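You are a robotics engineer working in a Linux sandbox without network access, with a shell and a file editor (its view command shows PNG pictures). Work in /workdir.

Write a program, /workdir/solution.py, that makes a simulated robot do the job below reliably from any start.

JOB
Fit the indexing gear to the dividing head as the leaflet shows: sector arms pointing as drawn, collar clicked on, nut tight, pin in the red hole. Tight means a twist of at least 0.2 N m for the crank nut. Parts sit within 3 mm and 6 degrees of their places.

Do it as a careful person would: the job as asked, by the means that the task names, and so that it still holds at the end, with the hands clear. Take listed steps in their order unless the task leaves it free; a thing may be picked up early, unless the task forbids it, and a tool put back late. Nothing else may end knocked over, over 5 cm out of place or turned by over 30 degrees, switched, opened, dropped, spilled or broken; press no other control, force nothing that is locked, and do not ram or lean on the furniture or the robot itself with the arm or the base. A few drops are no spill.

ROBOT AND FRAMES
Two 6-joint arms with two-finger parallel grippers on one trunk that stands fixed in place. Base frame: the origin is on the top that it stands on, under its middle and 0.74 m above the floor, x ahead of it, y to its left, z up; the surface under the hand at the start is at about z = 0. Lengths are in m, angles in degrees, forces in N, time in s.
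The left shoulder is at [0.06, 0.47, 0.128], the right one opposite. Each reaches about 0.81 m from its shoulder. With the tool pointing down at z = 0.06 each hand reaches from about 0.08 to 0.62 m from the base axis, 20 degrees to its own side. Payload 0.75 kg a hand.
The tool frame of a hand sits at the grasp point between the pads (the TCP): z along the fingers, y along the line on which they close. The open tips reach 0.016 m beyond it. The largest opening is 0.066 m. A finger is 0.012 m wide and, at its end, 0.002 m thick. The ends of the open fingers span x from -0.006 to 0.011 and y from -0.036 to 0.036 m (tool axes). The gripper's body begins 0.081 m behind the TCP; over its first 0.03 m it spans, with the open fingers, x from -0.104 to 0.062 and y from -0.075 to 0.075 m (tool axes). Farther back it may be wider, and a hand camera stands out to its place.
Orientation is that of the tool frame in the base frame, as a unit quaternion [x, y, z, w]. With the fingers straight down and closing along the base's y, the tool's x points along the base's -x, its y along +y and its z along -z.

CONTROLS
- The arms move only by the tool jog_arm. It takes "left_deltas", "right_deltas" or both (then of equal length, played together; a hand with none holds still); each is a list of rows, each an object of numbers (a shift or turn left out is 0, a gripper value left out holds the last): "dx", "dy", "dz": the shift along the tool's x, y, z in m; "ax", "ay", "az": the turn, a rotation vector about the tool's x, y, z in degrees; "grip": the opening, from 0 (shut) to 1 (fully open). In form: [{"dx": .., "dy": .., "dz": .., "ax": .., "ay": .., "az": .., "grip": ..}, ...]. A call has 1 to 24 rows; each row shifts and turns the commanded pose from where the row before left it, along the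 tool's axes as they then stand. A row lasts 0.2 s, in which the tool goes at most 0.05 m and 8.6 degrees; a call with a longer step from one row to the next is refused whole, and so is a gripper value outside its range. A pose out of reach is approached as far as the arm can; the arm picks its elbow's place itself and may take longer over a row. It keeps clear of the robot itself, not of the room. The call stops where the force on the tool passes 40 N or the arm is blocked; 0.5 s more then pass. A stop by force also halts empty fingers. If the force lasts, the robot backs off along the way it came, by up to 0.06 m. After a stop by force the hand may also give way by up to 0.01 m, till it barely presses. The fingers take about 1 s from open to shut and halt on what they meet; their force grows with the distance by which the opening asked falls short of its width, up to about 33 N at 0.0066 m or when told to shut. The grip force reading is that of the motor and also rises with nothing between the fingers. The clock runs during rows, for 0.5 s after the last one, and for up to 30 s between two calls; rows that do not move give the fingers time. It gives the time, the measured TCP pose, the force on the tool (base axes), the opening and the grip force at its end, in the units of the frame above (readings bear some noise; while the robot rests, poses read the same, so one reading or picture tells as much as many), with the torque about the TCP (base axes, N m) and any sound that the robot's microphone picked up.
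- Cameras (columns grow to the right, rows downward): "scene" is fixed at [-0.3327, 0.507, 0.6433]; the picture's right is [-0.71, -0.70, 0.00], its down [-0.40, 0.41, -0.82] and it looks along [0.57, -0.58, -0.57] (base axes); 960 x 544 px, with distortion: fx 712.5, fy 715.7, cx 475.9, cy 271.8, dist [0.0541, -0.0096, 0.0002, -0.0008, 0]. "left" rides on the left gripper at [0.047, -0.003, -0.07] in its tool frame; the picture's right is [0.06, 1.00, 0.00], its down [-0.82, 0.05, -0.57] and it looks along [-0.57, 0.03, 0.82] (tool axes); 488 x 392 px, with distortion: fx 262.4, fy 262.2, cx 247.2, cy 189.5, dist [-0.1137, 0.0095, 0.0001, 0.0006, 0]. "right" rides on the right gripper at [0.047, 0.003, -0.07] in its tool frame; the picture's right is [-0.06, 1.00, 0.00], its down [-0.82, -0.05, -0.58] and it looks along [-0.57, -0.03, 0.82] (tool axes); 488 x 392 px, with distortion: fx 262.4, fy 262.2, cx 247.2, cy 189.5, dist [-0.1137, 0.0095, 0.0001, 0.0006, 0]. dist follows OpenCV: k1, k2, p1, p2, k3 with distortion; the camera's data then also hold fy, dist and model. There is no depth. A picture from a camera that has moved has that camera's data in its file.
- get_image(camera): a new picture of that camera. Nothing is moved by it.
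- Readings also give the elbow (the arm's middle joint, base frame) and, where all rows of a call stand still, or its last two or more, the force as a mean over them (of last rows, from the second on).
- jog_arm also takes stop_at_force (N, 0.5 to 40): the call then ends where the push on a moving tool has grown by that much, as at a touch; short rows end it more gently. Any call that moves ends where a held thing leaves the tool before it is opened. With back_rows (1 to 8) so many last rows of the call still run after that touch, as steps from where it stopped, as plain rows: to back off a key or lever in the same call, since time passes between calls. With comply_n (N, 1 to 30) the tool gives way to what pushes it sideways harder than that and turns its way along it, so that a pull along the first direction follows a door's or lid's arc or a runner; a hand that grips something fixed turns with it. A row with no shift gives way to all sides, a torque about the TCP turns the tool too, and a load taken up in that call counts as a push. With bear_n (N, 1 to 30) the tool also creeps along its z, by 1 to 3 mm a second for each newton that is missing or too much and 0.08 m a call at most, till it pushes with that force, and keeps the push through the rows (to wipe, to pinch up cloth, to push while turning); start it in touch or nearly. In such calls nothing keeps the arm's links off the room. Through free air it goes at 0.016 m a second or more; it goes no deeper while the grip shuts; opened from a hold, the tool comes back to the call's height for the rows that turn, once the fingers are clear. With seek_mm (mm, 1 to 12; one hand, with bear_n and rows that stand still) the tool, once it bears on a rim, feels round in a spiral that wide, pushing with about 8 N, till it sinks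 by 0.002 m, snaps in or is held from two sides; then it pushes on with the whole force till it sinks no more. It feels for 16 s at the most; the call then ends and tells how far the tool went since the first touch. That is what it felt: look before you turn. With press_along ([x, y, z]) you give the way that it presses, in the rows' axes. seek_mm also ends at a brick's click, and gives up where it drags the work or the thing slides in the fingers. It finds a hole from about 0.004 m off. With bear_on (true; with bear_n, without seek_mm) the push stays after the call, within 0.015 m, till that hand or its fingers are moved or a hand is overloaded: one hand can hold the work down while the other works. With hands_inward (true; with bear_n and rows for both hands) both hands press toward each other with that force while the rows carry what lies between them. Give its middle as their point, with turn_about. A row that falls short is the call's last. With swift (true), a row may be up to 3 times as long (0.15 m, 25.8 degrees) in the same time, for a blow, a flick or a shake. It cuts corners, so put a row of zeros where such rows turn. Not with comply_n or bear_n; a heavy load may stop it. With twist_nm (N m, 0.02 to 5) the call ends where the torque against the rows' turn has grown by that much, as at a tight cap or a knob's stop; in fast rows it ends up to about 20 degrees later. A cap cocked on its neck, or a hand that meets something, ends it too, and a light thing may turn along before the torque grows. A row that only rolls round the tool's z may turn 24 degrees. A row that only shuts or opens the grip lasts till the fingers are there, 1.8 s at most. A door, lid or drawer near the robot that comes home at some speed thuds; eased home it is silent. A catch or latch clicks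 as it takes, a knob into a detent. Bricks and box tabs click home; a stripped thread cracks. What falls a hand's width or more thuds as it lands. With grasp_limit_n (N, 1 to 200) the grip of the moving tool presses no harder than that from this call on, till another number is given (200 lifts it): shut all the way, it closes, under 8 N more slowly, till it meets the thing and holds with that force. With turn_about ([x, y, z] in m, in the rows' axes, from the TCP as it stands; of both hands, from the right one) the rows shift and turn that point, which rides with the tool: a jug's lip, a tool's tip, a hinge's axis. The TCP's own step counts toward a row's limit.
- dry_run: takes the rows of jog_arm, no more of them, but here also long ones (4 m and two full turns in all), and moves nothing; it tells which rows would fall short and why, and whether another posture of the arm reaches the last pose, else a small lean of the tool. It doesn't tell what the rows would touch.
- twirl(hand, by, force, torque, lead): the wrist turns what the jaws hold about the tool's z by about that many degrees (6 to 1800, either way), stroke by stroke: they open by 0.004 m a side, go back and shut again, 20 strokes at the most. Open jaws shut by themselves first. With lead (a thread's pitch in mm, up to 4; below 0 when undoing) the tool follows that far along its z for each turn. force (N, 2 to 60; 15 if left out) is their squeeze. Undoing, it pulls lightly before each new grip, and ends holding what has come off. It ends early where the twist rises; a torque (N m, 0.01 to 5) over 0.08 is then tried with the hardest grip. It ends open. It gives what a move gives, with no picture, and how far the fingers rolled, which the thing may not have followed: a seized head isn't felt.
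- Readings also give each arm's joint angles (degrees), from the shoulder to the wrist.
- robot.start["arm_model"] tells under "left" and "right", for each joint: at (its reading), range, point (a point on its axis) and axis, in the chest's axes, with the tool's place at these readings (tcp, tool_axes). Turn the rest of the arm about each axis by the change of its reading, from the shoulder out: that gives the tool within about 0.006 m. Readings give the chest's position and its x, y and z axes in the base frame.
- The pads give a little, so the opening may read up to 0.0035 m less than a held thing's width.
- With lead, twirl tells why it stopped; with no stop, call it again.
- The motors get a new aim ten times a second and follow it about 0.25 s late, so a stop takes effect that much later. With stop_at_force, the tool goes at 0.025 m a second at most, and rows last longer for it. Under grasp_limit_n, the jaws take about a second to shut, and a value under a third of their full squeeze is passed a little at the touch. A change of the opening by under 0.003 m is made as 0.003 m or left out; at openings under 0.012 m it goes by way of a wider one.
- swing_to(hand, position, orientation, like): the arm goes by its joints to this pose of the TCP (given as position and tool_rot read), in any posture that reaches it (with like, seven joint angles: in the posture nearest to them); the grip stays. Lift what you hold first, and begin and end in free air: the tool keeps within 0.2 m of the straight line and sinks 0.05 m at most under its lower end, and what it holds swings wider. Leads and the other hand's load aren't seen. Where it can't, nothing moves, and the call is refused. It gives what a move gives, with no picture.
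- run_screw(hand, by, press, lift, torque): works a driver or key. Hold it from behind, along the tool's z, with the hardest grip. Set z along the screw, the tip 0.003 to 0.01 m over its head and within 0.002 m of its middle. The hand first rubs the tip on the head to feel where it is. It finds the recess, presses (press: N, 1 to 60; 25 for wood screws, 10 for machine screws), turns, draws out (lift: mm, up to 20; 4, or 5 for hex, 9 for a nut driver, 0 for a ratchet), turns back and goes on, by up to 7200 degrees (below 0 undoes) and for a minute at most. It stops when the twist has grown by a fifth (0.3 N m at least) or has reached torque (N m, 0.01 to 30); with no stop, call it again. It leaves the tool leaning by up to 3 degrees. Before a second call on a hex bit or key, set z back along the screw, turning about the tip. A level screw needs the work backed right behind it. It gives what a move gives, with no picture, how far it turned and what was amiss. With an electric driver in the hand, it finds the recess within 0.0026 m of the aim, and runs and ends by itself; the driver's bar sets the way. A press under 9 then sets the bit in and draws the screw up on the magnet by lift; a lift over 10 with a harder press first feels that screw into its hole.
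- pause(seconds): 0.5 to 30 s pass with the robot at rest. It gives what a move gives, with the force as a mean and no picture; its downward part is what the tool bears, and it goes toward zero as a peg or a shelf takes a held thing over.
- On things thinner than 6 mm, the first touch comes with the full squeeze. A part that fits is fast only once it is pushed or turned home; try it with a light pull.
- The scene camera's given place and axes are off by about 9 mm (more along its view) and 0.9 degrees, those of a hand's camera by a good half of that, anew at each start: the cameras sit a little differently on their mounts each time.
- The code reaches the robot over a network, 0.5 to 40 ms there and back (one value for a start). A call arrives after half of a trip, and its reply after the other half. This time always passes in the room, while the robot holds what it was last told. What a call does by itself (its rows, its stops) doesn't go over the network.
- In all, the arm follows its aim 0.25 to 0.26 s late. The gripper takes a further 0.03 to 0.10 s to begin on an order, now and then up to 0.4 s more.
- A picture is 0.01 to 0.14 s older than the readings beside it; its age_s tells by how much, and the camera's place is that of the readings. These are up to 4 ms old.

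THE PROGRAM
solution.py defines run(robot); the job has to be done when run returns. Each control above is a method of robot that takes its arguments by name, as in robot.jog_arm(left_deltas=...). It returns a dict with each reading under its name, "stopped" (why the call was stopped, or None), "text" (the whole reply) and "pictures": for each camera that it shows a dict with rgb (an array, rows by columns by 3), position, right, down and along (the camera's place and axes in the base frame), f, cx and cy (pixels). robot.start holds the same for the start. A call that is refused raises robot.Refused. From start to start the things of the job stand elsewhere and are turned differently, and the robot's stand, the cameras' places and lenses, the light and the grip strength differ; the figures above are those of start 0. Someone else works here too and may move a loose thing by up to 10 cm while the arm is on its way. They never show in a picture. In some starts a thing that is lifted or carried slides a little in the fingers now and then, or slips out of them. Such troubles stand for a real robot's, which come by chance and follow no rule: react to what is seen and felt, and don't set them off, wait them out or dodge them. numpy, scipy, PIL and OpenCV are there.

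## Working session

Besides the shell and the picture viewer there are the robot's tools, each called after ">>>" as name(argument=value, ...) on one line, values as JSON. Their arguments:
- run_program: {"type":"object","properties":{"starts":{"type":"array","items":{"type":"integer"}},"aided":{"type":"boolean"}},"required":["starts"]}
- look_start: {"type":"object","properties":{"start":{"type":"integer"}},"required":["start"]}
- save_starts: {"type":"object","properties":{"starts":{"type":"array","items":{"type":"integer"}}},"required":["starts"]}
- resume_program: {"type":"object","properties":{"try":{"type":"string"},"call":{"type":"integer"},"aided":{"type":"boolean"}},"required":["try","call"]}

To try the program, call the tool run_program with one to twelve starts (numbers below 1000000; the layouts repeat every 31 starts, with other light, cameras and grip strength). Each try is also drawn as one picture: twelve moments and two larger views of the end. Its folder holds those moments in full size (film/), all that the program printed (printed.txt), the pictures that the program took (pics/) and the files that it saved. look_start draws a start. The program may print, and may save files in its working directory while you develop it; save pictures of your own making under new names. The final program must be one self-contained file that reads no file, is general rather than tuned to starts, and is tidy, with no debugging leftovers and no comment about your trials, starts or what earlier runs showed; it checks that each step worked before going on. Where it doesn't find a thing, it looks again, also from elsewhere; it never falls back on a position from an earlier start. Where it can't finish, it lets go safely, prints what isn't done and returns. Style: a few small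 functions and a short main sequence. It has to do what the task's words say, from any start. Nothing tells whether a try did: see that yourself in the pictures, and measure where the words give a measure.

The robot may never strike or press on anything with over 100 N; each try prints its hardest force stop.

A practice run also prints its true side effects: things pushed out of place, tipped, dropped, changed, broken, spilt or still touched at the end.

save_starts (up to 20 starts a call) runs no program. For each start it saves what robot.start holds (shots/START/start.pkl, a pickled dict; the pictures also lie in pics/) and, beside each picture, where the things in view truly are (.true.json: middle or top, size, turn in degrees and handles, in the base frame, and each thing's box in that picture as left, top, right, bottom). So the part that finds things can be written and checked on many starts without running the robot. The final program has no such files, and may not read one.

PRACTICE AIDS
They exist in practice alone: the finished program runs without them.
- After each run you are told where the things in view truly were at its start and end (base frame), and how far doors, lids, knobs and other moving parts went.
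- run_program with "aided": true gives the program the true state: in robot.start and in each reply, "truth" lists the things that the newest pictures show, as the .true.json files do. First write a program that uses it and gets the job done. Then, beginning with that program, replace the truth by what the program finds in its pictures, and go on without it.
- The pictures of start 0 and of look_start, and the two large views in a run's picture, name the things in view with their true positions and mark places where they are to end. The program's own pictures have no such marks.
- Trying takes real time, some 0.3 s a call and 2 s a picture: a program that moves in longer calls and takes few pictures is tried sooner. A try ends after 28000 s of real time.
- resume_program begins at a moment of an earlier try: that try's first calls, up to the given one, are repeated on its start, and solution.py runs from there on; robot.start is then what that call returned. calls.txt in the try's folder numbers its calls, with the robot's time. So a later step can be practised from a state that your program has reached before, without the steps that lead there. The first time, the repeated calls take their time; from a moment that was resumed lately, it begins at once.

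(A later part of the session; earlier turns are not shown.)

```bash
cd /workdir && cat src/40_model.py src/50_arm.py src/55_room.py src/60_bench.py
```

```text
# ---------------------------------------------------------------- the arms' true geometry

SHOULDER, UPPER_ARM, FOREARM, HAND, OPEN = np.array([60, 470, 128]), (59.5, 0, 300), 300, 199.7, 66
TIP = np.array([3.5, 0, 15.7])
FINGER = np.array([(16.2, 19.7, -24), (8.36, 1.53, 16), (8.36, 0.07, 16), (-1.32, -0.08, 15.3), (-16, 4.1, -24.7)])


class Fingers:
    """The contour that the hand's camera sees of its fingers at an opening, from the middle of their tips."""
    hole = rim_only = True

    def __init__(self, width):
        self.lines = [(FINGER + (0, width / 2, 0)) * (1, side, 1) - TIP for side in (-1, 1)]

    def edges(self, eye):
        return np.array([np.r_[a + (b - a) * t, (b - a) / length(b - a)] for line in self.lines
                         for a, b, end in ((line[1], line[0], 0.5), (line[2], line[3], 0.9), (line[3], line[4], 0.5))
                         for t in np.linspace(0.1, end, 14)])

    def uncovered(self, view):
        """Marks the pixels that the fingers leave clear; the view's pose is given from the tips' middle."""
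        clear = np.ones_like(view.clear)
        for line in self.lines:
            corners = view.pixels(line)
            corners[[0, -1]] += 4 * (corners[[0, -1]] - corners[[1, -2]])
            cv2.fillPoly(clear, [np.int32(corners)], 0)
        return cv2.erode(clear, np.ones((9, 9)), borderValue=0)


class Linkage:
    """An arm's kinematics, with the errors of its joint readings and of its camera's mount."""

    def __init__(self, shoulder, mount):
        self.shoulder, self.mount = shoulder, mount
        self.errors = np.zeros(15)

    def forward(self, q):
        return (pose(*self.shoulder, rz=q[0]) @ pose(ry=q[1]) @ pose(*UPPER_ARM, ry=q[2]) @ pose(z=FOREARM, rz=q[3])
                @ pose(ry=q[4]) @ pose(z=HAND, rz=q[5]))

    def backward(self, T):
        wrist, upper = carry(T, (0, 0, -HAND)) - self.shoulder, length(UPPER_ARM)
        bend = np.arccos(np.clip((wrist @ wrist - upper ** 2 - FOREARM ** 2) / (2 * upper * FOREARM), -1, 1))
        kink = np.arctan2(UPPER_ARM[0], UPPER_ARM[2])
        lift = np.arctan2(length(wrist[:2]), wrist[2]) - np.angle(upper + FOREARM * np.exp(1j * bend))
        q = np.degrees([np.arctan2(wrist[1], wrist[0]), lift - kink, bend + kink])
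        R = (pose(rz=q[0]) @ pose(ry=q[1] + q[2]))[:3, :3].T @ T[:3, :3]
        return np.r_[q, np.degrees(np.arctan2([R[1, 2], length(R[:2, 2]), R[2, 1]], [R[0, 2], R[2, 2], -R[2, 0]]))]

    def elbow(self, q):
        return carry(pose(*self.shoulder, rz=q[0]) @ pose(ry=q[1]), (0, 0, UPPER_ARM[2]))

    def joint_error(self, q):
        return self.errors[:6] + np.r_[self.errors[6:9] * (q[:3] - (-0.15 * self.shoulder[1], 0, 95)) / 57, 0, 0, 0]

    def tips(self, q):
        """The true pose of the fingertips' middle at these joint readings."""
        return self.forward(q + self.joint_error(q)) @ pose(*TIP)

    def readings(self, T):
        q = self.backward(T @ pose(*-TIP))
        return q - self.joint_error(q)

    def camera(self, q):
        return self.tips(q) @ pose(*self.errors[9:]) @ self.mount

    def play(self, q):
        reach = length((self.forward(q)[:3, 3] - self.shoulder)[:2])
        return np.array([0.1, 0.35 + reach / 750, 0.42, 0.17, 0.2, 0.15])

    def line(self, start, end, pace, swing=8):
        """Tool poses along a straight line between two postures, which turn as the joints do."""
        A, B = self.forward(start), self.forward(end)
        count = int(max(length(gap(A, B)[:3]) / pace, lean(inverse(A) @ B) / 3)) + 2
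        while True:
            way = np.array([self.forward(q) for q in np.linspace(start, end, count)])
            way[:, :3, 3] = np.linspace(A[:3, 3], B[:3, 3], count)
            if (way[1:, :3, :3] * way[:-1, :3, :3]).sum((1, 2)).min() > 1 + 2 * np.cos(np.radians(swing)):
                return way
            count += count // 4 + 1


class HandView(View):
    """A picture from a hand's camera, placed by its arm's joint readings."""

    def __init__(self, picture, linkage, q, width):
        super().__init__(picture, linkage.mount)
        self.picture, self.linkage, self.q = picture, linkage, q
        self.clear = Fingers(width).uncovered(self)
        self.T = linkage.camera(q)


def bare_bench(view):
    """The bench from above: for each point its pixel, its brightness and whether it is seen to be bare."""
    pixels, weight = top_view(view, BENCH, 0)
    colour = cv2.GaussianBlur(np.float32(sample(view.rgb, pixels) / view.white), (0, 0), 1)
    grey = colour.mean(2) + 0.02
    bare = (weight > 0) & (grey > 0.5) & (np.ptp(colour, axis=2) < 0.3 * grey)
    return pixels, grey, cv2.erode(np.float32(bare), np.ones((7, 7)))


def bare_spots(views):
    """Places on the bench that are bare for some way round."""
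    free = cv2.erode(sum(bare_bench(view)[2] for view in views), np.ones((95, 95)), borderValue=0)
    return np.argwhere(free[::30, ::30]) * 30 + BENCH[::2]


def bench_marks(view):
    """Features of the bench's mottle: their places on the bench, their rays and their descriptors."""
    pixels, grey, bare = bare_bench(view)
    mottle = np.log(grey) - cv2.GaussianBlur(np.log(grey) * bare, (0, 0), 5) / (cv2.GaussianBlur(bare, (0, 0), 5) + 1e-6)
    marks, descriptors = cv2.SIFT_create(2000, contrastThreshold=0.02).detectAndCompute(
        np.uint8(np.clip(128 + 1500 * mottle * bare, 0, 255)), np.uint8(cv2.erode(bare, np.ones((7, 7)))))
    if len(marks) < 10:
        return None
    places = np.array([mark.pt for mark in marks])
    return places, view.rays(sample(np.float32(pixels), places[None])[0]), descriptors


def shared_marks(views):
    """Rows of two views' numbers and their two rays to the same spot on the bench."""
    marks, rows = [(i, found) for i, view in enumerate(views) if (found := bench_marks(view))], []
    for (i, first), (j, second) in combinations(marks, 2):
        pairs = np.array([(m.queryIdx, m.trainIdx) for m, rival in cv2.BFMatcher().knnMatch(first[2], second[2], 2)
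                          if m.distance < 0.8 * rival.distance
                          and length(first[0][m.queryIdx] - second[0][m.trainIdx]) < 70])
        if len(pairs) >= 15:
            agree = cv2.findHomography(first[0][pairs[:, 0]], second[0][pairs[:, 1]], cv2.RANSAC, 1.5)[1].ravel() > 0
            rows += [np.r_[i, j, first[1][a], second[1][b]] for a, b in pairs[agree] if agree.sum() >= 12]
    return np.array(rows)


def calibrate(views):
    """Finds the arms' errors for which all views agree on a level bench, and corrects the views' poses."""
    linkages, rows = list(dict.fromkeys(view.linkage for view in views)), shared_marks(views)
    if len(rows) < 200:
        raise Trouble("too little of the bench was seen to calibrate the arms")
    expected = np.tile([1.5, 0.7, 0.8, 4, 2, 3, 0.1, 0.5, 0.5, 0.5, 0.3, 0.5, 0.3, 0.5, 0.1], len(linkages))

    def misfit(errors, scale):
        for linkage, own in zip(linkages, np.split(errors * expected, len(linkages))):
            linkage.errors = own
        T = np.array([view.linkage.camera(view.q) for view in views])[np.int32(rows[:, :2])]
        rays = np.einsum("nkij,nkj->nki", T[..., :3, :3], rows[:, 2:].reshape(-1, 2, 3))
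        spots = T[..., :2, 3] - rays[..., :2] * (T[..., 2, 3] / rays[..., 2])[..., None]
        off = (spots[:, 0] - spots[:, 1]) * 400 / T[..., 2, 3].sum(1, keepdims=True)
        return np.r_[0.5 * (off / np.hypot(1, length(off) / scale)[:, None]).ravel(), errors]

    errors = np.zeros(len(expected))
    for scale in (20, 4, 1):
        errors = least_squares(misfit, errors, args=(scale,), method="lm", ftol=1e-4).x
    if DEBUG: print("calibrate", len(rows), np.median(np.abs(misfit(errors, 100))) * 2, np.round(errors * expected, 2).tolist())
    misfit(errors, 1)
    for view in views:
        view.T = view.linkage.camera(view.q)


def find_mount(mount, pictures):
    """The camera's true pose from the fingertips, out of pictures that show the open fingers."""
    views, fingers = [View(picture, mount) for picture in pictures], Fingers(OPEN)
    shifts, rows = np.mgrid[-18:19, -14:15, -24:25].reshape(3, -1).T, fingers.edges(None)[::3]
    outward = np.sign(rows[:, 1:2] * (np.abs(rows[:, 4:5]) - 0.25)) * (0, 0.7, 0)
    light = sum(view.tones[..., 0] for view in views)
    beside, on = (np.vstack([sample(light, views[0].pixels(points + some[:, None])) for some in np.split(shifts, 37)])
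                  for points in (rows[:, :3] + outward, rows[:, :3] - outward))
    guess = pose(*shifts[(beside - on).sum(1).argmax()])
    T, share = fit(views, [fingers], guess, (3, 3, 3, 0.15, 0.1, 0.5), (4, 3, 2, 2))
    if DEBUG: print("mount", np.round(gap(pose(), T), 2), round(share, 2))
    return inverse(T) @ mount


# ---------------------------------------------------------------- moving an arm

def camera_pose(picture):
    T = pose(*1000 * np.array(picture["position"]))
    T[:3, :3] = Rotation.from_matrix(np.c_[picture["right"], picture["down"], picture["along"]]).as_matrix()
    return T


def row(A, B):
    """The jog row from tool pose A to B."""
    step = gap(pose(), inverse(A) @ B) / (1000, 1000, 1000, 1, 1, 1)
    return dict(zip(("dx", "dy", "dz", "ax", "ay", "az"), step.tolist()))


class Arm:
    """One arm. Friction gives each joint some play about a sag, so its aim has to lead where it is to go."""

    def __init__(self, robot, side):
        self.robot, self.side, self.sign = robot, side, 1 if side == "left" else -1
        self.given_mount = inverse(self.tool(robot.start)) @ camera_pose(robot.start["pictures"][side])
        self.linkage = Linkage(SHOULDER * (1, self.sign, 1), pose(*-TIP) @ self.given_mount)
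        self.replies = ""
        self.take_in(robot.start)
        self.aim, self.sag = self.q, np.zeros(6)
        self.part, self.held, self.traces, self.is_shut = None, None, {}, False

    def tool(self, reply):
        turn = Rotation.from_quat(reply[self.side + "_tool_rot"]).as_rotvec(degrees=True)
        return pose(*1000 * np.array(reply[self.side + "_position"]), *turn)

    def take_in(self, reply):
        self.q = self.linkage.backward(self.tool(reply))
        self.width = 1000 * reply[self.side + "_gripper_width"]
        self.twist = reply[self.side + "_ft_torque"][2]
        self.replies += reply["text"]

    @property
    def tips(self):
        return self.linkage.tips(self.q)

    def jog(self, rows, **options):
        for first in range(0, len(rows), 24):
            reply = self.robot.jog_arm(**{self.side + "_deltas": rows[first:first + 24]}, **options)
            self.take_in(reply)
            if self.part:
                self.traces[self.part] = self.tips @ self.held
            if reply["stopped"] or "out of reach" in reply["text"]:
                if DEBUG: print('  stop', np.round(self.q), np.round(self.aim))
                self.aim, self.sag = self.q, np.zeros(6)
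                if self.part and "left the tool" in reply["text"]:
                    name, self.part = self.part.name, None
                    raise Trouble(f"the {name} slipped out of the fingers")
                return False
        return True

    def aim_at(self, *aims, pace=40, swing=8, **options):
        """Leads the aim along straight lines; tells whether it got there without a stop."""
        way = [self.linkage.forward(self.aim)]
        for aim in aims:
            way += list(self.linkage.line(self.aim, aim, pace, swing)[1:])
            self.aim = aim
        return self.jog([row(A, B) for A, B in zip(way, way[1:])] + [{"dz": 0}], **options)

    def step(self, T, pace=40):
        """One move toward a pose of the fingertips; the play is taken up first, so that they set off straight."""
        before, goal = self.q, self.linkage.readings(T)
        way, play = np.clip((goal - before) / (0.08, 0.25, 0.35, 0.3, 0.3, 0.3), -1, 1), self.linkage.play(goal)
        lead = np.abs(way) * self.sag + way * play + (1 - np.abs(way)) * (self.aim - before)
        if not self.aim_at(before + lead, goal + lead, pace=pace):
            raise Trouble(f"the {self.side} arm was stopped on its way")
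        lag, moved = self.aim - self.q, self.q - before
        self.sag += np.clip(np.abs(moved) - 0.2, 0, 0.7) * (lag - np.sign(moved) * play - self.sag)
        self.sag += 0.7 * (np.clip(self.sag, lag - play, lag + play) - self.sag)

    def settle(self, T, within=0.5, tries=8):
        for _ in range(tries):
            if length(gap(self.tips, T) * (1, 1, 0.5, 0.3, 0.3, 0.3)) < within:
                break
            self.step(T, 15)
            if DEBUG > 1: print("    settle", np.round(gap(self.tips, T), 2))

    def descend(self, T, heights=(8, 4, 0)):
        """Comes down in stages, so that the joints' play stays taken up on one side."""
        for height in heights:
            self.step(nudged(T, z=height), 3)
            if DEBUG > 1: print("    descend", height, gap(self.tips, T))

    def push(self, A, B, **options):
        """Moves the aim on as from pose A to B, wherever the fingers are held up."""
        return self.aim_at(self.aim + self.linkage.readings(B) - self.linkage.readings(A), pace=3, swing=3, **options)

    def relax(self):
        """Puts the aim in the middle of the joints' play, so that the hand neither creeps nor pulls."""
        self.aim_at(self.q + self.sag)

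    def press(self, force, rows=10, **options):
        """Bears straight down with a force."""
        self.jog([{"dz": 0}] * rows, bear_n=force, press_along=(-self.tips[2, :3]).tolist(), **options)
        self.aim = self.q

    def roll(self, to, swing=8, **options):
        """Turns the wrist alone; tells whether it got there without a stop."""
        return self.aim_at(np.r_[self.aim[:5], to], swing=swing, **options)

    def rise(self, height, backward=False):
        start = self.tips
        for z in [z for z in (3, 10) if z < height] + [height]:
            self.step(start @ pose(z=-z) if backward else nudged(start, z=z), 10 if z > 10 else 4)
            if DEBUG and z == 3: print("  rise", gap(start, self.tips)[:3])

    def grip(self, width):
        self.is_shut = width == 0
        self.jog([{"grip": min(float(width) / OPEN, 1)}, {"dz": 0}])

    def let_go(self, by):
        self.part = None
        if self.is_shut:
            self.grip(self.width + by)

    def look(self):
        picture = self.robot.get_image(camera=self.side)["pictures"][self.side]
        self.q = self.linkage.backward(camera_pose(picture) @ inverse(self.given_mount))
        return HandView(picture, self.linkage, self.q, self.width)


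# ---------------------------------------------------------------- keeping clear

JOINT_RANGE = np.array([(-150, -60, 25, -160, 16, -168), (150, 62, 170, 160, 121, 168)])
ROBOT_BODY = [([Prism(53, 0, 70), Prism(34, 70, 114)], pose()), ([Prism(23, 0, 500)], pose(z=100, ry=-20)),
              *(([Prism(112, 0, 81), Prism(70, 81, 170)], pose(60, y)) for y in (-470, 470))]
ELBOW_ROOM = 595
FINGER_BALLS = np.array([(0, 1.5, -4, 4), (-1, 3.5, -13, 7), (-2, 6, -27, 12), (-4, 11, -48, 19), (-4, 13, -78, 23)])
HAND_BALLS = np.array([*product((-27, -11, 5, 21), np.linspace(-69, 69, 9), (-103, -119), [7]),
                       (45, 0, -94, 17), (-52, 0, -140, 22), (-90, 0, -131, 31), (-3, 0, -155, 36)])


def balls(arm, q, width):
    """Balls (x, y, z, radius) that cover the fingers, what they hold, the hand and the forearm."""
    hand = np.vstack([HAND_BALLS, *((FINGER_BALLS + (0, width / 2, 0, 0)) * (1, side, 1, 1) for side in (-1, 1))])
    for prism in (prism for prism in arm.part.shape if not prism.hole) if arm.part else ():
        rim = carry(arm.held, [(x, y, prism.foot + 2) for x, y in prism.points[::8]])
        hand = np.vstack([hand, np.c_[rim, np.full(len(rim), 2)]])
    hand[:, :3] = carry(arm.linkage.tips(q), hand[:, :3])
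    forearm = np.linspace(carry(arm.linkage.forward(q), (0, 0, -HAND)), arm.linkage.elbow(q), 6)
    return np.vstack([hand, np.c_[forearm, [48, 42, 38, 32, 32, 22]]])


def clearance(arm, q, width, obstacles):
    """The least distance of the arm from the obstacles, the bench and the walls; far below zero out of range."""
    if (q < JOINT_RANGE[0]).any() or (q > JOINT_RANGE[1]).any():
        return -1000
    centres, radii = np.split(balls(arm, q, width), [3], axis=1)
    distance = (ELBOW_ROOM - np.abs(centres[:, 1])) / 2.5 + radii[:, 0]
    distance[:len(HAND_BALLS)] = np.minimum(distance, centres[:, 2])[:len(HAND_BALLS)]
    for shape, T in obstacles:
        local = carry(inverse(T), centres)
        distance = np.min([distance] + [prism.outside(local) for prism in shape if not prism.hole], 0)
    return (distance - radii[:, 0]).min()


# ---------------------------------------------------------------- the bench and what lies on it

SURVEY = [(290, 330, 160, 40, 10), (110, 200, 100, 60, -12), (60, 150, 150, 10, 10), (220, 130, 180, 30, 5),
          (110, 30, 150, 0, 10), (250, 20, 160, -10, -5), (210, 150, 150, -90, 10), (160, 230, 70, -60, 10),
          (270, 320, 170, -100, 10), (220, 70, 160, -170, 10), (90, 200, 135, -200, 5), (300, 300, 150, -180, -5)]
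PARKING, OPEN_GROUND = np.array([300, 420, 170]), np.array([250, 160])
HOVER = 38


def around(T, radius):
    x, y = np.int32(T[:2, 3])
    return x - radius, x + radius, y - radius, y + radius


class Bench:
    """The two arms, and what they know of the things between them."""

    def __init__(self, robot):
        self.arms = [Arm(robot, "left"), Arm(robot, "right")]
        self.fixtures, self.places, self.spots, self.failed = list(ROBOT_BODY), {}, [], []
        self.fitted, self.askew, self.busy = {HEAD: HEAD.shape}, {}, self.arms[0]
        self.head = self.leaflet = None

    @property
    def stack(self):
        """The shape of the head with all that is fitted to it."""
        return sum(self.fitted.values(), [])

    def survey(self):
        """Pictures of the whole bench from both hands."""
        views = []
        for arm in self.arms:
            self.park(self.other(arm))
            arm.rise(max(150 - arm.tips[2, 3], 0))
            arm.grip(OPEN)
            for x, y, z, turn, tilt in SURVEY:
                arm.step(down(x, y * arm.sign, z, turn * arm.sign, tilt))
                views.append(arm.look())
        return views

    def get_bearings(self):
        views = self.survey()
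        if DEBUG: keep_survey(views)
        for linkage in (arm.linkage for arm in self.arms):
            linkage.mount = find_mount(linkage.mount, [view.picture for view in views if view.linkage is linkage])
        views = [HandView(view.picture, view.linkage, view.q, OPEN) for view in views]
        calibrate(views)
        head = search(views, HEAD)
        if head is None:
            raise Trouble("the dividing head was not found")
        self.head, self.leaflet = turned_to_nose(views, head), find_leaflet(views)
        views = without_drawings(views, self.leaflet)
        self.fixtures += [(HEAD_BULK, self.head), (LEAFLET, self.leaflet)]
        self.fixtures += [(BLOCK.shape, T)] if (T := search(views, BLOCK)) is not None else []
        self.spots = bare_spots(views)
        self.places = {part: T for part in PARTS if (T := search(views, part)) is not None}

    def things(self, besides=None):
        loose = [(part.shape, T) for part, T in self.places.items() if part is not besides]
        return loose if self.head is None else loose + [(self.stack, self.head)]

    def room(self, arm, T, width, besides=None):
        return clearance(arm, arm.linkage.readings(T), width, self.fixtures + self.things(besides))

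    def other(self, arm):
        return self.arms[arm is self.arms[0]]

    def park(self, arm):
        goal = down(*PARKING * (1, arm.sign, 1))
        if length(gap(arm.tips, goal)) > 30:
            self.go(arm, goal)

    def go(self, arm, goal, heights=(50, 80, 109, 135, 170)):
        """Moves up, across and down, as low as keeps the arm clear, and if need be by way of open ground."""
        def vias(T, z):
            above = nudged(T, z=max(z - T[2, 3], 0))
            aside = nudged(above, *OPEN_GROUND * (1, arm.sign) - T[:2, 3])
            return [above], [aside], [above, aside]

        def has_room(T, margin):
            near_ends = min(room - 3 + length(gap(end, T)[:2]) / 8 for end, room in ends)
            return self.room(arm, T, arm.width) > min(margin, near_ends)

        def is_clear(route, margin):
            q = [arm.linkage.readings(T) for T in route]
            way = np.vstack([arm.linkage.line(a, b, 15) for a, b in zip(q, q[1:])])
            return all(has_room(arm.linkage.tips(arm.linkage.backward(T)), margin) for T in way)

        ends = [(T, self.room(arm, T, arm.width)) for T in (arm.tips, goal)]
        routes = [[arm.tips, *out, *back[::-1], goal]
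                  for z in heights for out, back in product(vias(arm.tips, z), vias(goal, z))]
        route = next((route for margin in (13, 3) for route in routes if is_clear(route, margin)), None)
        if route is None:
            raise Trouble(f"the {arm.side} arm has no clear way")
        for T in route[1:]:
            if length(gap(arm.tips, T)) > 3:
                arm.step(T, 20 if arm.part else 40)

    def reach(self, arm, goal, **options):
        self.park(self.other(arm))
        self.busy = arm
        self.go(arm, goal, **options)

    def ease(self, arm, T, width, besides=None):
        """How well an arm gets at a pose: the room that it has, less for strain and if it has failed there."""
        q, reach = arm.linkage.readings(T), length((T[:3, 3] - arm.linkage.shoulder)[:2])
        strain = abs(reach - 350) / 100 + abs(q[5]) / 150 + (180 - lean(T)) / 4
        strain += max(12 - np.abs(q - JOINT_RANGE).min(), 0) / 4
        strain += 1000 * any(arm is own and length(gap(T, tried)) < 25 for own, tried in self.failed)
        return np.minimum(self.room(arm, T, width, besides), (3, 6, 12)).sum() - strain

    def easiest(self, arm, poses, width):
        return max(poses, key=lambda T: self.ease(arm, T, width))
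```

```bash
cd /workdir && cat src/70_take.py src/90_main.py dev/m1.py dev/final.sh dev/build.sh
```

```text
# ---------------------------------------------------------------- taking a part

TURNS = range(0, 360, 15)
SEATS = {PLATE: pose(z=56.5), GOLD: pose(z=61.5, rz=-45), BLACK: pose(z=65, rz=-135), COLLAR: pose(z=70),
         CRANK: pose(z=78), NUT: pose(z=86), PIN: pose(40, 0, 98)}
# The heights over its seat at which a part may catch on an edge of the spindle, the crank or the plate.
RIMS = {PLATE: [38.5], GOLD: [33.5, 7], BLACK: [30, 3.5], COLLAR: [25, 7.5], CRANK: [17, 7.5], NUT: [9],
        PIN: [29, 21, 4.5]}
WIDTHS = {PLATE: 36, GOLD: 38, BLACK: 38, COLLAR: 34, CRANK: 25.5, NUT: 25.5, PIN: 15}
RESTS = {PLATE: [Prism(43, -24, -6)], **dict.fromkeys((GOLD, BLACK), [Prism(box(-22, 44, -14, 14, 1), -16, -6)])}
# The plate is wider than the jaws open: one finger goes into its bore and one onto its rim.
# The black arm is taken askew, so that no finger comes down on the gold arm's pointer.
# The lying pin is taken aslant from behind, so that the hand can stand it upright and still see its tip.
GRASPS = {PLATE: [pose(rz=a) @ down(0, y, -3.7) for a in TURNS for y in (-28.6, 28.6)],
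          GOLD: [down(0, 0, -0.5, a) for a in (0, 180, 45, 135, 225, 315)],
          BLACK: [down(0, 0, -0.5, a) for a in (45, 135, 225, 315)],
          COLLAR: [down(0, 0, 2.5, a) for a in TURNS],
          CRANK: [down(2, 0, 2, a) for a in (0, 180)],
          NUT: [down(0, 0, 4, a) for a in TURNS],
          PIN: [pose(ry=-90) @ down(0, 0, 0, 180, -28) @ pose(z=4.5)]}
# A part that cannot be taken like that is first pinched at one of these places and laid down elsewhere.
PINCHES = {PLATE: [pose(z=6) @ grasp for grasp in GRASPS[PLATE]],
           **dict.fromkeys((GOLD, BLACK), [down(0, 0, 2, a) for a in TURNS if abs(a % 180 - 90) > 30]),
           COLLAR: [down(0, 0, 4, a) for a in TURNS],
           CRANK: [down(x, 0, 4, a) for x in (2, 17) for a in (0, 180)],
           NUT: [down(0, 0, 8.5, a) for a in TURNS],
           PIN: [pose(ry=-90) @ down(0, y, 0, a) for a in (0, 180, -15, 15, 165, 195) for y in (0, -3, 3)]}
LEANS = [pose(rx=aside) @ pose(ry=tilt) for aside in (0, -9, 9) for tilt in range(-50, 51, 10)]


def opening(part):
    return WIDTHS[part] + 12


def overturned(part, T):
    return T @ pose(z=part.face, rx=180)


def is_at_rest(part, T):
    return any(length(T[2, :3] - rest[2, :3]) < 0.09 and abs(T[2, 3] - rest[2, 3]) < 4 for rest in part.rests)


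def makeshifts(part, place):
    """Grasps from above for a part that lies anyhow, with the fingertips kept out of the bench."""
    corners = list(product((-5, 5), (-WIDTHS[part] / 2 - 3, WIDTHS[part] / 2 + 3), [0]))
    for pinch, leaning in product(PINCHES[part], LEANS):
        T = place @ pinch
        T = T @ pose(ry=np.degrees(np.arctan2(-T[2, 0], -T[2, 2]))) @ leaning
        T = T @ pose(4 * T[2, 0], 0, 5)
        too_low = -carry(T, corners)[:, 2].min()
        if too_low < 4:
            yield inverse(place) @ nudged(T, z=max(too_low, 0))


def choose_grasp(bench, part):
    """The best arm and grasp for a part, and whether that grasp will do to put it on."""
    def ease(arm, grasp):
        return bench.ease(arm, place @ grasp, opening(part), part)

    def at_seat(arm, grasp):
        return 0 if part.is_round else bench.ease(arm, nudged(bench.head @ SEATS[part] @ grasp, z=45), OPEN)

    def righting(arm, grasp):
        return 0 if part is PLATE else min(lean(part.rests[-1] @ grasp) - 130, 0) * 0.6

    place = bench.places[part]
    proper = [pose(z=max(-0.3 - (place @ grasp)[2, 3], 0)) @ grasp for grasp in GRASPS[part]]
    choices = [(proper, at_seat, 7)] if is_at_rest(part, place) else []
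    for grasps, use, needed in choices + [(list(makeshifts(part, place)), righting, -3)]:
        ranked = sorted(product(bench.arms, grasps), key=lambda choice: -ease(*choice) - use(*choice))
        for arm, grasp in ranked[:1]:
            if bench.room(arm, place @ grasp, opening(part), part) > needed and ease(arm, grasp) > -500:
                return arm, grasp, use is at_seat
    raise Trouble(f"no hand has room to take the {part.name}")


def close_in(bench, arm, part, grasp):
    """Brings the open fingers round a part under the camera's eye."""
    bench.reach(arm, nudged(bench.places[part] @ grasp, z=HOVER))
    arm.grip(opening(part))
    spread = (3, 3, 0.2, 0.5, 0.5, 3) + np.array([0, 0, 2, 1, 1, 0]) * ((180 - lean(arm.tips)) / 50) ** 2
    for height in (24, 16, 12):
        view = arm.look()
        T, share = fit([view], part.shape, bench.places[part], spread, screens=bench.things(part))
        if DEBUG: print("  close", note(part.name, view, [(part.shape, T)]), gap(bench.places[part], T), round(share, 2))
        if share < enough(part):
            arm.traces[part] = bench.places.pop(part)
            bench.failed.pop()
            raise Trouble(f"the {part.name} is not where it was")
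        bench.places[part] = T
        arm.descend(T @ grasp, [height])
    arm.descend(T @ grasp, (5, 0))
    arm.settle(T @ grasp, 1.2, 3)


def take(bench, part):
    """Picks a part up; tells whether it is held so that it can be put on."""
    arm, grasp, is_proper = choose_grasp(bench, part)
    if DEBUG: print("take", part.name, arm.side, is_proper, arm.linkage.readings(bench.places[part] @ grasp), round(180 - lean(bench.places[part] @ grasp)), round(bench.room(arm, bench.places[part] @ grasp, opening(part), part), 1))
    bench.failed.append((arm, bench.places[part] @ grasp))
    close_in(bench, arm, part, grasp)
    arm.grip(0)
    place = arm.traces[part] = bench.places.pop(part)
    if abs(arm.width - WIDTHS[part]) > 6:
        raise Trouble(f"the fingers missed the {part.name}")
    bench.failed.pop()
    bench.fixtures += [(RESTS[part], place)] if part in RESTS and is_at_rest(part, place) else []
    arm.part, arm.held = part, inverse(arm.tips) @ place
    arm.rise(42)
    return is_proper


def weigh_up(arm, view):
    """Measures how the held part sits in the fingers, in which it may have slid."""
    T, share = fit([view], arm.part.shape, arm.tips @ arm.held, (2, 2, 0.3, 0.5, 0.7, 3), (8, 6, 4, 3, 2, 2))
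    if share < enough(arm.part) + 0.1:
        slid = fit([view], arm.part.shape, T, (2, 2, 2, 5, 5, 3), (10, 7, 5, 3, 2, 2))
        if DEBUG: print("  slid", note("slid", view, [(arm.part.shape, slid[0])]), gap(T, slid[0]), round(share, 2), round(slid[1], 2))
        T, share, _ = best([(T, share, 0.15), (*slid, 0)])
    if DEBUG: print("  held", gap(arm.held, inverse(arm.tips) @ T), round(share, 2), round(arm.width, 1))
    if share < enough(arm.part):
        raise Trouble(f"the {arm.part.name} has slipped")
    arm.held = inverse(arm.tips) @ T


def on_bench(part, T):
    """A part's pose, raised or lowered till it just touches the bench."""
    corners = [(x, y, z) for prism in part.shape for x, y in prism.points for z in (prism.foot, prism.top)]
    return nudged(T, z=-carry(T, corners)[:, 2].min())


def spot_for(bench, arm):
    """A pose on the bare bench for the held part, as near upright as the hand can lean."""
    def worth(place):
        return bench.ease(arm, place @ grasp, OPEN) + is_at_rest(part, place) * bench.ease(arm, place @ again, OPEN)

    part, grasp, again = arm.part, inverse(arm.held), GRASPS[arm.part][0]
    upright = part.rests[-1] @ grasp
    spots = sorted(bench.spots, key=lambda spot: length(spot - arm.tips[:2, 3]))[:40]
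    for tilt in sorted(range(-130, 131, 3), key=abs):
        rest = upright @ (pose(ry=tilt + 1) if abs(upright[2, 1]) < 0.7 else pose(rx=tilt)) @ arm.held
        if lean(rest @ grasp) > 117:
            rest = on_bench(part, rest)
            place = max((pose(*spot, rz=a) @ rest for spot in spots for a in TURNS[::2]), key=worth)
            if bench.room(arm, place @ grasp, OPEN) > 4:
                return place
    raise Trouble(f"there is no room to lay the {part.name} down")


def lay_down(bench, arm):
    part, place = arm.part, spot_for(bench, arm)
    goal = place @ inverse(arm.held)
    goal[2, 3] = max(goal[2, 3], np.abs(goal[2, :2]) @ (5, arm.width / 2))
    if DEBUG: print("  lay down", place[:3, 3], round(lean(place)), round(180 - lean(goal)), arm.linkage.readings(goal))
    bench.reach(arm, nudged(goal, z=25))
    arm.descend(goal, (10, 4, 0.5))
    arm.let_go(14)
    arm.rise(50, backward=True)
    arm.grip(OPEN)
    if is_at_rest(part, place) and (T := search([arm.look()], part, around(place, 70))) is not None:
        bench.places[part] = T


def hand_over(bench, arm):
    """Passes the plate to the other hand, which takes it by its faces and so can turn it over."""
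    def meeting(z, turn):
        slope = pose(220, 0, z, rz=turn * arm.sign) @ pose(ry=45)
        place = slope @ down() @ pose(rz=-heading(inverse(arm.held)) + 180)
        return (arm, place @ inverse(arm.held)), (other, slope @ down(-28, 0, -2.4, 0, -90) @ pose(rz=90))

    other = bench.other(arm)
    (_, offer), (_, pinch) = max((meeting(z, turn) for z in (140, 170, 200) for turn in range(50, 131, 20)),
                                 key=lambda hands: sum(bench.ease(*hand, 36) for hand in hands))
    bench.go(arm, offer)
    arm.settle(offer, 2, 3)
    other.grip(36)
    bench.go(other, pinch @ pose(z=-120))
    for z in (-30, -10, 0):
        other.settle(pinch @ pose(z=z), 2, 2)
    other.grip(0)
    if DEBUG: print("  hand over", round(other.width, 1), [note("hand", a.look(), [(PLATE.shape, arm.tips @ arm.held)], half=190) for a in (arm, other)])
    if other.width < 1.5:
        other.rise(120, backward=True)
        return
    other.part, other.held, bench.busy = PLATE, inverse(pinch) @ offer @ arm.held, other
    arm.let_go(8)
    arm.rise(100, backward=True)


def is_on_spindle(bench, part, T):
    x, y, z = (inverse(bench.head @ SEATS[part]) @ T)[:3, 3]
    return np.hypot(x, y) < 8 and z < RIMS[part][0]


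def put_away(bench, arm):
    """Frees the hand: a part that is on the spindle already stays there, any other is laid down."""
    if arm.part and arm.width > 1.5 and not is_on_spindle(bench, arm.part, arm.tips @ arm.held):
        if arm.part is PLATE and lean(arm.held) < 60:
            hand_over(bench, arm)
        lay_down(bench, bench.busy)
    arm.let_go(10)


def views_round(bench, place, heights):
    """Pictures of a place from up to four sides, by the nearer arm."""
    arm, views = bench.arms[int(place[1, 3] < 0)], []
    for turn in (0, 90, 180, -90):
        spot = bench.easiest(arm, [pose(*place[:2, 3], z, rz=turn + a) @ down(x)
                                   for z in heights for x in (0, 30, -30, 60, -60) for a in (-20, 20)], OPEN)
        if bench.room(arm, spot, OPEN) > 8:
            bench.reach(arm, spot)
            arm.grip(OPEN)
            views.append(arm.look())
    return without_drawings(views, bench.leaflet)


def look_for(bench, part):
    """Finds a part that has fallen or was moved: first near where it last was, then all over the bench."""
    last = bench.busy.traces.get(part, bench.head)
    views = views_round(bench, last, (150, 180))
    place = search(views, part, around(last, 170), has_fallen=True)
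    if place is None:
        views = without_drawings(bench.survey(), bench.leaflet)
        place = search(views, part, has_fallen=True)
    if DEBUG: keep_views(bench, part, views, last, place)
    if place is not None:
        views += views_round(bench, place, place[2, 3] + np.array([70, 100, 130]))
        place = search(views, part, around(place, 70), has_fallen=True)
        if DEBUG: keep_views(bench, part, views, last, place)
    if place is None:
        raise Trouble(f"the {part.name} was not found")
    # The collar's two faces look alike, and so do the plate's but for the red mark.
    is_reversed = part is COLLAR and place[:3, 2] @ last[:3, 2] < 0
    if part is PLATE:
        is_reversed = not list(turned_to_mark(nearest_views(views, place[:3, 3]), MARKS[part], place))
    bench.places[part] = overturned(part, place) if is_reversed else place


# ---------------------------------------------------------------- the job

# Work on a part may turn these others, which are therefore looked at once more after it.
DISTURBS = {BLACK: [GOLD, BLACK], COLLAR: [GOLD, BLACK], NUT: [GOLD, BLACK, CRANK], PIN: [GOLD, BLACK]}


def withdraw(bench, arm):
    """Frees a hand and takes it away from the work."""
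    try:
        put_away(bench, arm)
        bench.park(arm)
    except (Trouble, arm.robot.Refused) as trouble:
        print(trouble)


def run(robot):
    bench = Bench(robot)
    try:
        bench.get_bearings()
        for part in PARTS:
            fit_part(bench, part)
            check_again(bench, DISTURBS.get(part, []))
        print("The indexing gear is fitted.")
    except (Trouble, robot.Refused) as trouble:
        print(f"Not done, as {trouble}. Not fitted:", ", ".join(p.name for p in PARTS if p not in bench.fitted))
    for arm in bench.arms:
        withdraw(bench, arm)
def run(robot):
    if 'STATE' in globals(): b,more=restore(Spy(robot))
    else: b=Bench(Spy(robot));b.get_bearings();mark(b,'surveyed');more={}
    end='OK'
    try:
        for k,p in enumerate(STEPS):
            if k>=more.get('done',0):
                fit_part(b,p)
                check_again(b,{BLACK:[GOLD,BLACK],COLLAR:[GOLD,BLACK],NUT:[GOLD,BLACK,CRANK],PIN:[GOLD,BLACK]}.get(p,[]))
                mark(b,str(k+1),done=k+1)
        for a in b.arms: b.park(a)
    except Exception as t:
        import traceback;print(traceback.format_exc());end=repr(t)
    print(' '*3000);print(end)
cd /workdir; cat src/[0-9]*.py | grep -v -E '^\s*if DEBUG' | python3 -c "
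import sys;s=sys.stdin.read().replace('\nDEBUG = True\n','');assert 'DEBUG' not in s;open('solution.py','w').write(s)"
python3 -m py_compile solution.py; awk 'length>120{print FILENAME": "FNR" too long"}' solution.py; wc -l solution.py
cd /workdir; cat src/[0-8]*.py dev/prelude.py > dev/core.py
if [ -n "$1" ]; then cat dev/core.py "$@" > solution.py; fi
```

```bash
cd /workdir && cat src/75_fit.py; cat dev/lk.py
```

```text
# ---------------------------------------------------------------- looking at the spindle

STUD_TOP = 95
TWIST = 0.22


def find_head(bench, view, screen):
    """The head's pose in a view; only the plate's holes tell its height and lean better than the arm does."""
    spread = (2, 2, 1, 0.3, 0.3, 1) if PLATE in bench.fitted else (2, 2, 0.04, 0.02, 0.02, 0.2)
    T, share = fit([view], bench.stack, bench.head, spread, screens=[screen])
    if DEBUG: print("  head", gap(bench.head, T), round(share, 2))
    return T if share > 0.5 else bench.head


def sight(bench, arm):
    """Measures the held part and the dividing head in one picture."""
    view = arm.look()
    weigh_up(arm, view)
    bench.head = find_head(bench, view, (arm.part.shape, arm.tips @ arm.held))
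    if DEBUG: print("  sight", note("sight", view, [(bench.stack, bench.head), (arm.part.shape, arm.tips @ arm.held)], carry(bench.head, (0, 0, 75))))


def views_of_seat(bench, arm, part):
    """Two pictures of a part's seat from different sides, placed by what they show of the head."""
    height = max(STUD_TOP, SEATS[part][2, 3] + 20, *(prism.top for prism in bench.stack)) + 16
    arm.rise(max(height - arm.tips[2, 3], 0))
    arm.grip(OPEN)
    poses, views = [bench.head @ down(*SEATS[part][:2, 3] / 2, height, a) for a in TURNS], []
    for _ in range(2):
        bench.go(arm, bench.easiest(arm, poses, OPEN))
        poses = [T for T in poses if abs(gap(arm.tips, T)[5]) > 125]
        views.append(arm.look())
    if part is not PLATE:
        heads = [find_head(bench, view, (part.shape, bench.head @ SEATS[part])) for view in views]
        bench.head, views[1].T = heads[0], heads[0] @ inverse(heads[1]) @ views[1].T
    return views


def inspect(bench, arm, part):
    """The pose of a part on the spindle, from its seat; None if it is not on. Once seated, it can only turn."""
    def evidence(T, share):
        return (share - 0.4) * np.sqrt(sum(len(visible_contour(view, part.shape, T, screens)) for view in views))

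    views, seat, screens = views_of_seat(bench, arm, part), bench.head @ SEATS[part], [(bench.stack, bench.head)]
    loose = 0.01 if part in bench.askew else 1
    spread = (0.7, 0.7, 3 * loose, 4 * loose, 4 * loose, 0.01 if part.is_round else 4)
    guesses = [seat @ pose(z=z) for z in np.arange(0, (RIMS[part][0] + 3) * loose, 3.5)]
    if part is PLATE:
        guesses = [fit(views, part.shape[:1], T, spread, (10, 6, 4, 2))[0] for T in guesses]
    if part in MARKS:
        guesses = [turned for T in guesses for turned in turned_to_mark(views, MARKS[part], T, screens)]
    if part is CRANK:
        guesses = [T @ pose(rz=a) for T in guesses for a in np.arange(0, 360 * loose, 10)]
    found = [fit(views, part.shape, T, spread, screens=screens) for T in guesses if has_hue(views, part, T)]
    found = [(T, share) for T, share in found if share > 0.55 and has_hue(views, part, T)]
    if DEBUG: T, share = max(found, key=lambda match: evidence(*match), default=(seat, 0)); print("  inspect", part.name, [note("inspect", view, [(part.shape, T), screens[0]]) for view in views], sh(inverse(seat) @ T), round(share, 2), alltrue(bench))
    return inverse(seat) @ max(found, key=lambda match: evidence(*match))[0] if found else None


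def is_level(off):
    return length(off[:2, 3]) < 3 and abs(off[2, 3]) < 2 and lean(off) < 5


# ---------------------------------------------------------------- putting parts on

def bring_over(bench, arm, turns=(0,), askew=0):
    """Carries the held part to just over its place, in the easiest of turns; gives the tips' pose that seats it."""
    height = RIMS[arm.part][0]
    weigh_up(arm, arm.look())
    seat = max((pose(rz=askew) @ SEATS[arm.part] @ pose(rz=a) for a in turns),
               key=lambda seat: bench.ease(arm, nudged(bench.head @ seat @ inverse(arm.held), z=45), arm.width + 8))
    aside = pose(-12, 1.6 * arm.held[1, 3])
    bench.go(arm, nudged(bench.head @ seat @ inverse(arm.held) @ aside, z=height + 14))
    sight(bench, arm)
    goal = bench.head @ seat @ inverse(arm.held)
    arm.descend(goal, (height + 9, height + 5))
    arm.settle(nudged(goal, z=height + 3), 0.8, 5)
    return goal


def round_spindle(bench, T, turn):
    return bench.head @ pose(rz=turn) @ inverse(bench.head) @ T


def thread(arm, goal, rim, pecks=10):
    """Feels the held part past a rim, with light touches that spread out round the aim."""
    for k in range(pecks):
        spot = nudged(goal, *carry(pose(rz=137.5 * k), (0.4 * np.sqrt(k), 0, rim)))
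        arm.step(nudged(spot, z=3), 3)
        arm.settle(nudged(spot, z=2), 0.8, 3)
        arm.descend(spot, (-2, -6))
        if DEBUG: print("   peck", k, rim, gap(goal, arm.tips)[:3])
        if arm.tips[2, 3] < spot[2, 3] - 2:
            break


def put_on_plate(bench, arm):
    """Lets the plate go once the stud is through it, as the finger in the bore can go no deeper."""
    goal = bring_over(bench, arm)
    arm.descend(goal, STUD_TOP - goal[2, 3] - np.array([4, 9]))
    arm.let_go(3.5)


def put_on_sector(bench, arm):
    arm.descend(bring_over(bench, arm), (22, 14, 9, 4, 0.5))
    if DEBUG: peek(bench, arm)
    arm.let_go(20)


def put_on_collar(bench, arm):
    clear_of_knobs = np.arange(0, 360, 90) - heading(inverse(arm.held))
    arm.descend(bring_over(bench, arm, clear_of_knobs), (20, 14, 11, 6, 1))
    if DEBUG: peek(bench, arm)
    arm.let_go(20)


def put_on_crank(bench, arm):
    goal = bring_over(bench, arm)
    for rim in RIMS[CRANK]:
        thread(arm, goal, rim)
    if DEBUG: peek(bench, arm)
    arm.let_go(20)


def put_on_nut(bench, arm):
    arm.descend(bring_over(bench, arm, TURNS), (10, 8, 6.5))
    if DEBUG: peek(bench, arm)
    arm.let_go(20)


def put_on_pin(bench, arm):
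    """Feels the pin through the crank, which has some play on its flats, and then into the red hole."""
    goal = bring_over(bench, arm, TURNS, bench.askew[CRANK])
    thread(arm, goal, RIMS[PIN][1])
    arm.descend(goal, [10])
    thread(arm, round_spindle(bench, goal, bench.askew[PLATE] - bench.askew[CRANK]), RIMS[PIN][2], 2)
    if DEBUG: peek(bench, arm)
    arm.let_go(14)
    arm.rise(65)


# ---------------------------------------------------------------- working parts home

def come_down(bench, arm, poses, width, heights=(12, 7, 3, 0)):
    """Brings the fingers, opened to a width, down to the easiest of some poses on the head."""
    goal = bench.easiest(arm, [bench.head @ T for T in poses], width)
    if DEBUG: print("  come down", round(bench.room(arm, goal, width), 1), round(180 - lean(goal)))
    if bench.room(arm, nudged(goal, z=4), width) < 0:
        raise Trouble("there is no room for the fingers")
    bench.go(arm, nudged(goal, z=max(STUD_TOP + 30 - goal[2, 3], 25)))
    arm.grip(width)
    arm.descend(goal, heights)
    return goal


def settle_plate(bench, arm, part, off):
    """With both fingertips on its face, presses the plate level, or turns its hole past the dowel."""
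    face = (SEATS[part] @ off)[2, 3] + part.face
    if lean(off) > 8:
        across = np.degrees(np.arctan2(off[1, 2], off[0, 2])) + 90
        come_down(bench, arm, [down(0, 0, face - 3, across + a) for a in (0, 180)], OPEN, (20, 14, 9, 4, 0))
        return
    by = -np.clip(heading(off) + np.copysign(10, heading(off)), -60, 60)
    start = come_down(bench, arm, [down(0, 0, face - 4, a - by / 2) for a in (0, 180)], OPEN, (16, 9, 0))
    arm.push(start, nudged(start, rz=by))


def settle_sector(bench, arm, part, off):
    """Leads a sector arm by its pointer to where it is to point; one that is caught is taken by its ring."""
    if not is_level(off):
        return jiggle(bench, arm, part, off)
    pointer = SEATS[part] @ pose(rz=heading(off)) @ pose(42)
    start = come_down(bench, arm, [pointer @ down(turn=a) @ T for a in (0, 180) for T in LEANS], 14)
    arm.grip(0)
    for turn in np.linspace(0, -heading(off), int(abs(heading(off)) / 10) + 2)[1:]:
        arm.step(round_spindle(bench, start, turn), 3)


def jiggle(bench, arm, part, off):
    """Takes hold of a part that is caught on a rim and feels it on down."""
    grasps = [down(0, 0, 2, a) for a in TURNS] if part is PIN else GRASPS[part]
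    place = SEATS[part] @ pose(*off[:3, 3], rz=heading(off))
    start = come_down(bench, arm, [place @ grasp for grasp in grasps], WIDTHS[part] + 8)
    arm.grip(0)
    thread(arm, bench.head @ SEATS[part] @ inverse(bench.head @ place) @ start, RIMS[part][-1])


def settle_collar(bench, arm, part, off):
    """Presses on the collar's face, harder each time, till it is heard to snap."""
    come_down(bench, arm, [down(0, 0, (SEATS[part] @ off)[2, 3] + part.face - 1, a) for a in TURNS], 25)
    for force in (12, 19, 24, 28, 30):
        arm.press(force)
        if arm.replies.rfind("snap") > arm.replies.rfind("heard: pop"):
            return True
    return False


def settle_crank(bench, arm, part, off):
    if off[2, 3] > 5 or abs(heading(off)) > 6:
        return jiggle(bench, arm, part, off)
    come_down(bench, arm, [down(0, 0, (SEATS[part] @ off)[2, 3] + part.face - 1, a) for a in (0, 180)], 16)
    arm.press(6)


def stroke(arm):
    """One stroke of the wrist with the nut in the fingers; tells whether the nut took the full twist."""
    if not arm.roll(-86, 2, twist_nm=TWIST):
        twists = [arm.twist]
        for _ in range(4):
            arm.roll(arm.aim[5] + 2.5)
            twists.append(arm.twist)
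        if DEBUG: print("   twist", twists, round(arm.aim[5] - arm.q[5], 1), round(arm.tips[2, 3], 1))
        return max(twists) > TWIST
    for turn in range(-32, 131, 54):
        if arm.twist > 0.18 or not arm.roll(turn, 4, twist_nm=0.18):
            if DEBUG: print("   seat", turn, arm.twist)
            break
    return False


def settle_nut(bench, arm, part, off):
    """Runs the nut down and tightens it; tells whether it is tight."""
    def centred(z):
        return bench.head @ down(0, 0, z, heading(inverse(bench.head) @ arm.tips) + 180) @ pose(TIP[0])

    arm.descend(centred(95), (24, 16, 8))
    for height in np.maximum(86 + off[2, 3] - np.arange(15), 89.5):
        arm.grip(42)
        arm.settle(centred(height), 3, 2)
        arm.roll(-130)
        arm.settle(centred(height), 0.9, 4)
        arm.relax()
        arm.grip(0)
        if abs(arm.width - WIDTHS[part]) > 4:
            return False
        if stroke(arm):
            return True
    return False


STEPS = {PLATE: (put_on_plate, settle_plate), GOLD: (put_on_sector, settle_sector), BLACK: (put_on_sector, settle_sector),
         COLLAR: (put_on_collar, settle_collar), CRANK: (put_on_crank, settle_crank), NUT: (put_on_nut, settle_nut),
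         PIN: (put_on_pin, jiggle)}


def work_home(bench, part):
    """Looks at a part on the spindle and works at it till it is seated; false if it isn't on or won't go home."""
    arm, is_fast, off = bench.busy, part not in (COLLAR, NUT), pose()
    for tries_left in range(2 if part is COLLAR else 7, -1, -1):
        try:
            off = inspect(bench, arm, part)
            if off is None:
                return False
            if is_fast and is_level(off) and abs(heading(off)) < (5 if part is CRANK else 3):
                add_to_stack(bench, part, off)
                return True
            if tries_left and STEPS[part][1](bench, arm, part, off):
                is_fast = True
        except Trouble as trouble:
            print(trouble)
        arm.let_go(10)
    if part not in bench.askew:
        # It is to be taken off again. A collar that does not click lies upside down.
        bench.places[part] = bench.head @ SEATS[part] @ (overturned(part, off) if part is COLLAR else off)
    return False


def add_to_stack(bench, part, off):
    place = SEATS[part] @ pose(rz=heading(off))
    if part is PLATE:
        bench.head = bench.head @ SEATS[part] @ off @ inverse(place)
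    bench.fitted[part], bench.askew[part] = [prism.moved(place) for prism in part.shape], heading(off)


def topmost(bench, part):
    """The part itself, or another one that lies on it."""
    return next((other for other, T in bench.places.items()
                 if not is_at_rest(other, T) and length(gap(T, bench.places[part])[:2]) < 60), part)


def fit_part(bench, part):
    """Takes a part and puts it on; whenever something goes wrong, goes on from wherever the part then is."""
    troubles = Counter()
    for _ in range(16):
        try:
            put_away(bench, bench.busy)
            trace = bench.busy.traces.get(part)
            if part not in bench.places and trace is not None and length(gap(bench.head, trace)[:2]) < 60:
                if work_home(bench, part):
                    return
            if part not in bench.places:
                look_for(bench, part)
            if take(bench, topmost(bench, part)):
                STEPS[part][0](bench, bench.busy)
        except Trouble as trouble:
            print(trouble)
            troubles[str(trouble)] += 1
            if troubles[str(trouble)] > 4:
                break
    raise Trouble(f"the {part.name} could not be put on")


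def check_again(bench, parts):
    """Sets parts right again if other work has turned them."""
    for part in parts:
        shape = bench.fitted.pop(part)
        if not work_home(bench, part):
            print(f"Not done: the {part.name} does not seem to point as it should.")
            bench.fitted[part] = shape


from nn import *
def views(f):
    d=pickle.load(open(f,'rb'));V=[]
    for p,T,c in d['views']:
        v=View(p,T);v.clear=c;V.append(v)
    return d,V
def crops(V,p,n=4,half=75):
    out=[]
    for v in nearest_views(V,np.array(p,float),n):
        u=v.pixels(np.array(p,float));s=int(2*half*262/length(v.T[:3,3]-p))
        im=cv2.resize(cv2.getRectSubPix(v.rgb,(s,s),tuple(map(float,u))),(300,300),interpolation=cv2.INTER_CUBIC)
        out.append(np.uint8(255*np.clip(im/np.percentile(im,99.5),0,1)**0.7))
    return np.hstack(out+[out[0]*0]*(n-len(out)))
if __name__=='__main__':
    d,V=views('runs/041_start19/look005.pkl')
    cv2.imwrite('dev/a.png',np.vstack([crops(V,(228,205,12),half=55),crops(V,(315,96,9),half=60),crops(V,(295,-217,10),half=85)])[...,::-1])
```

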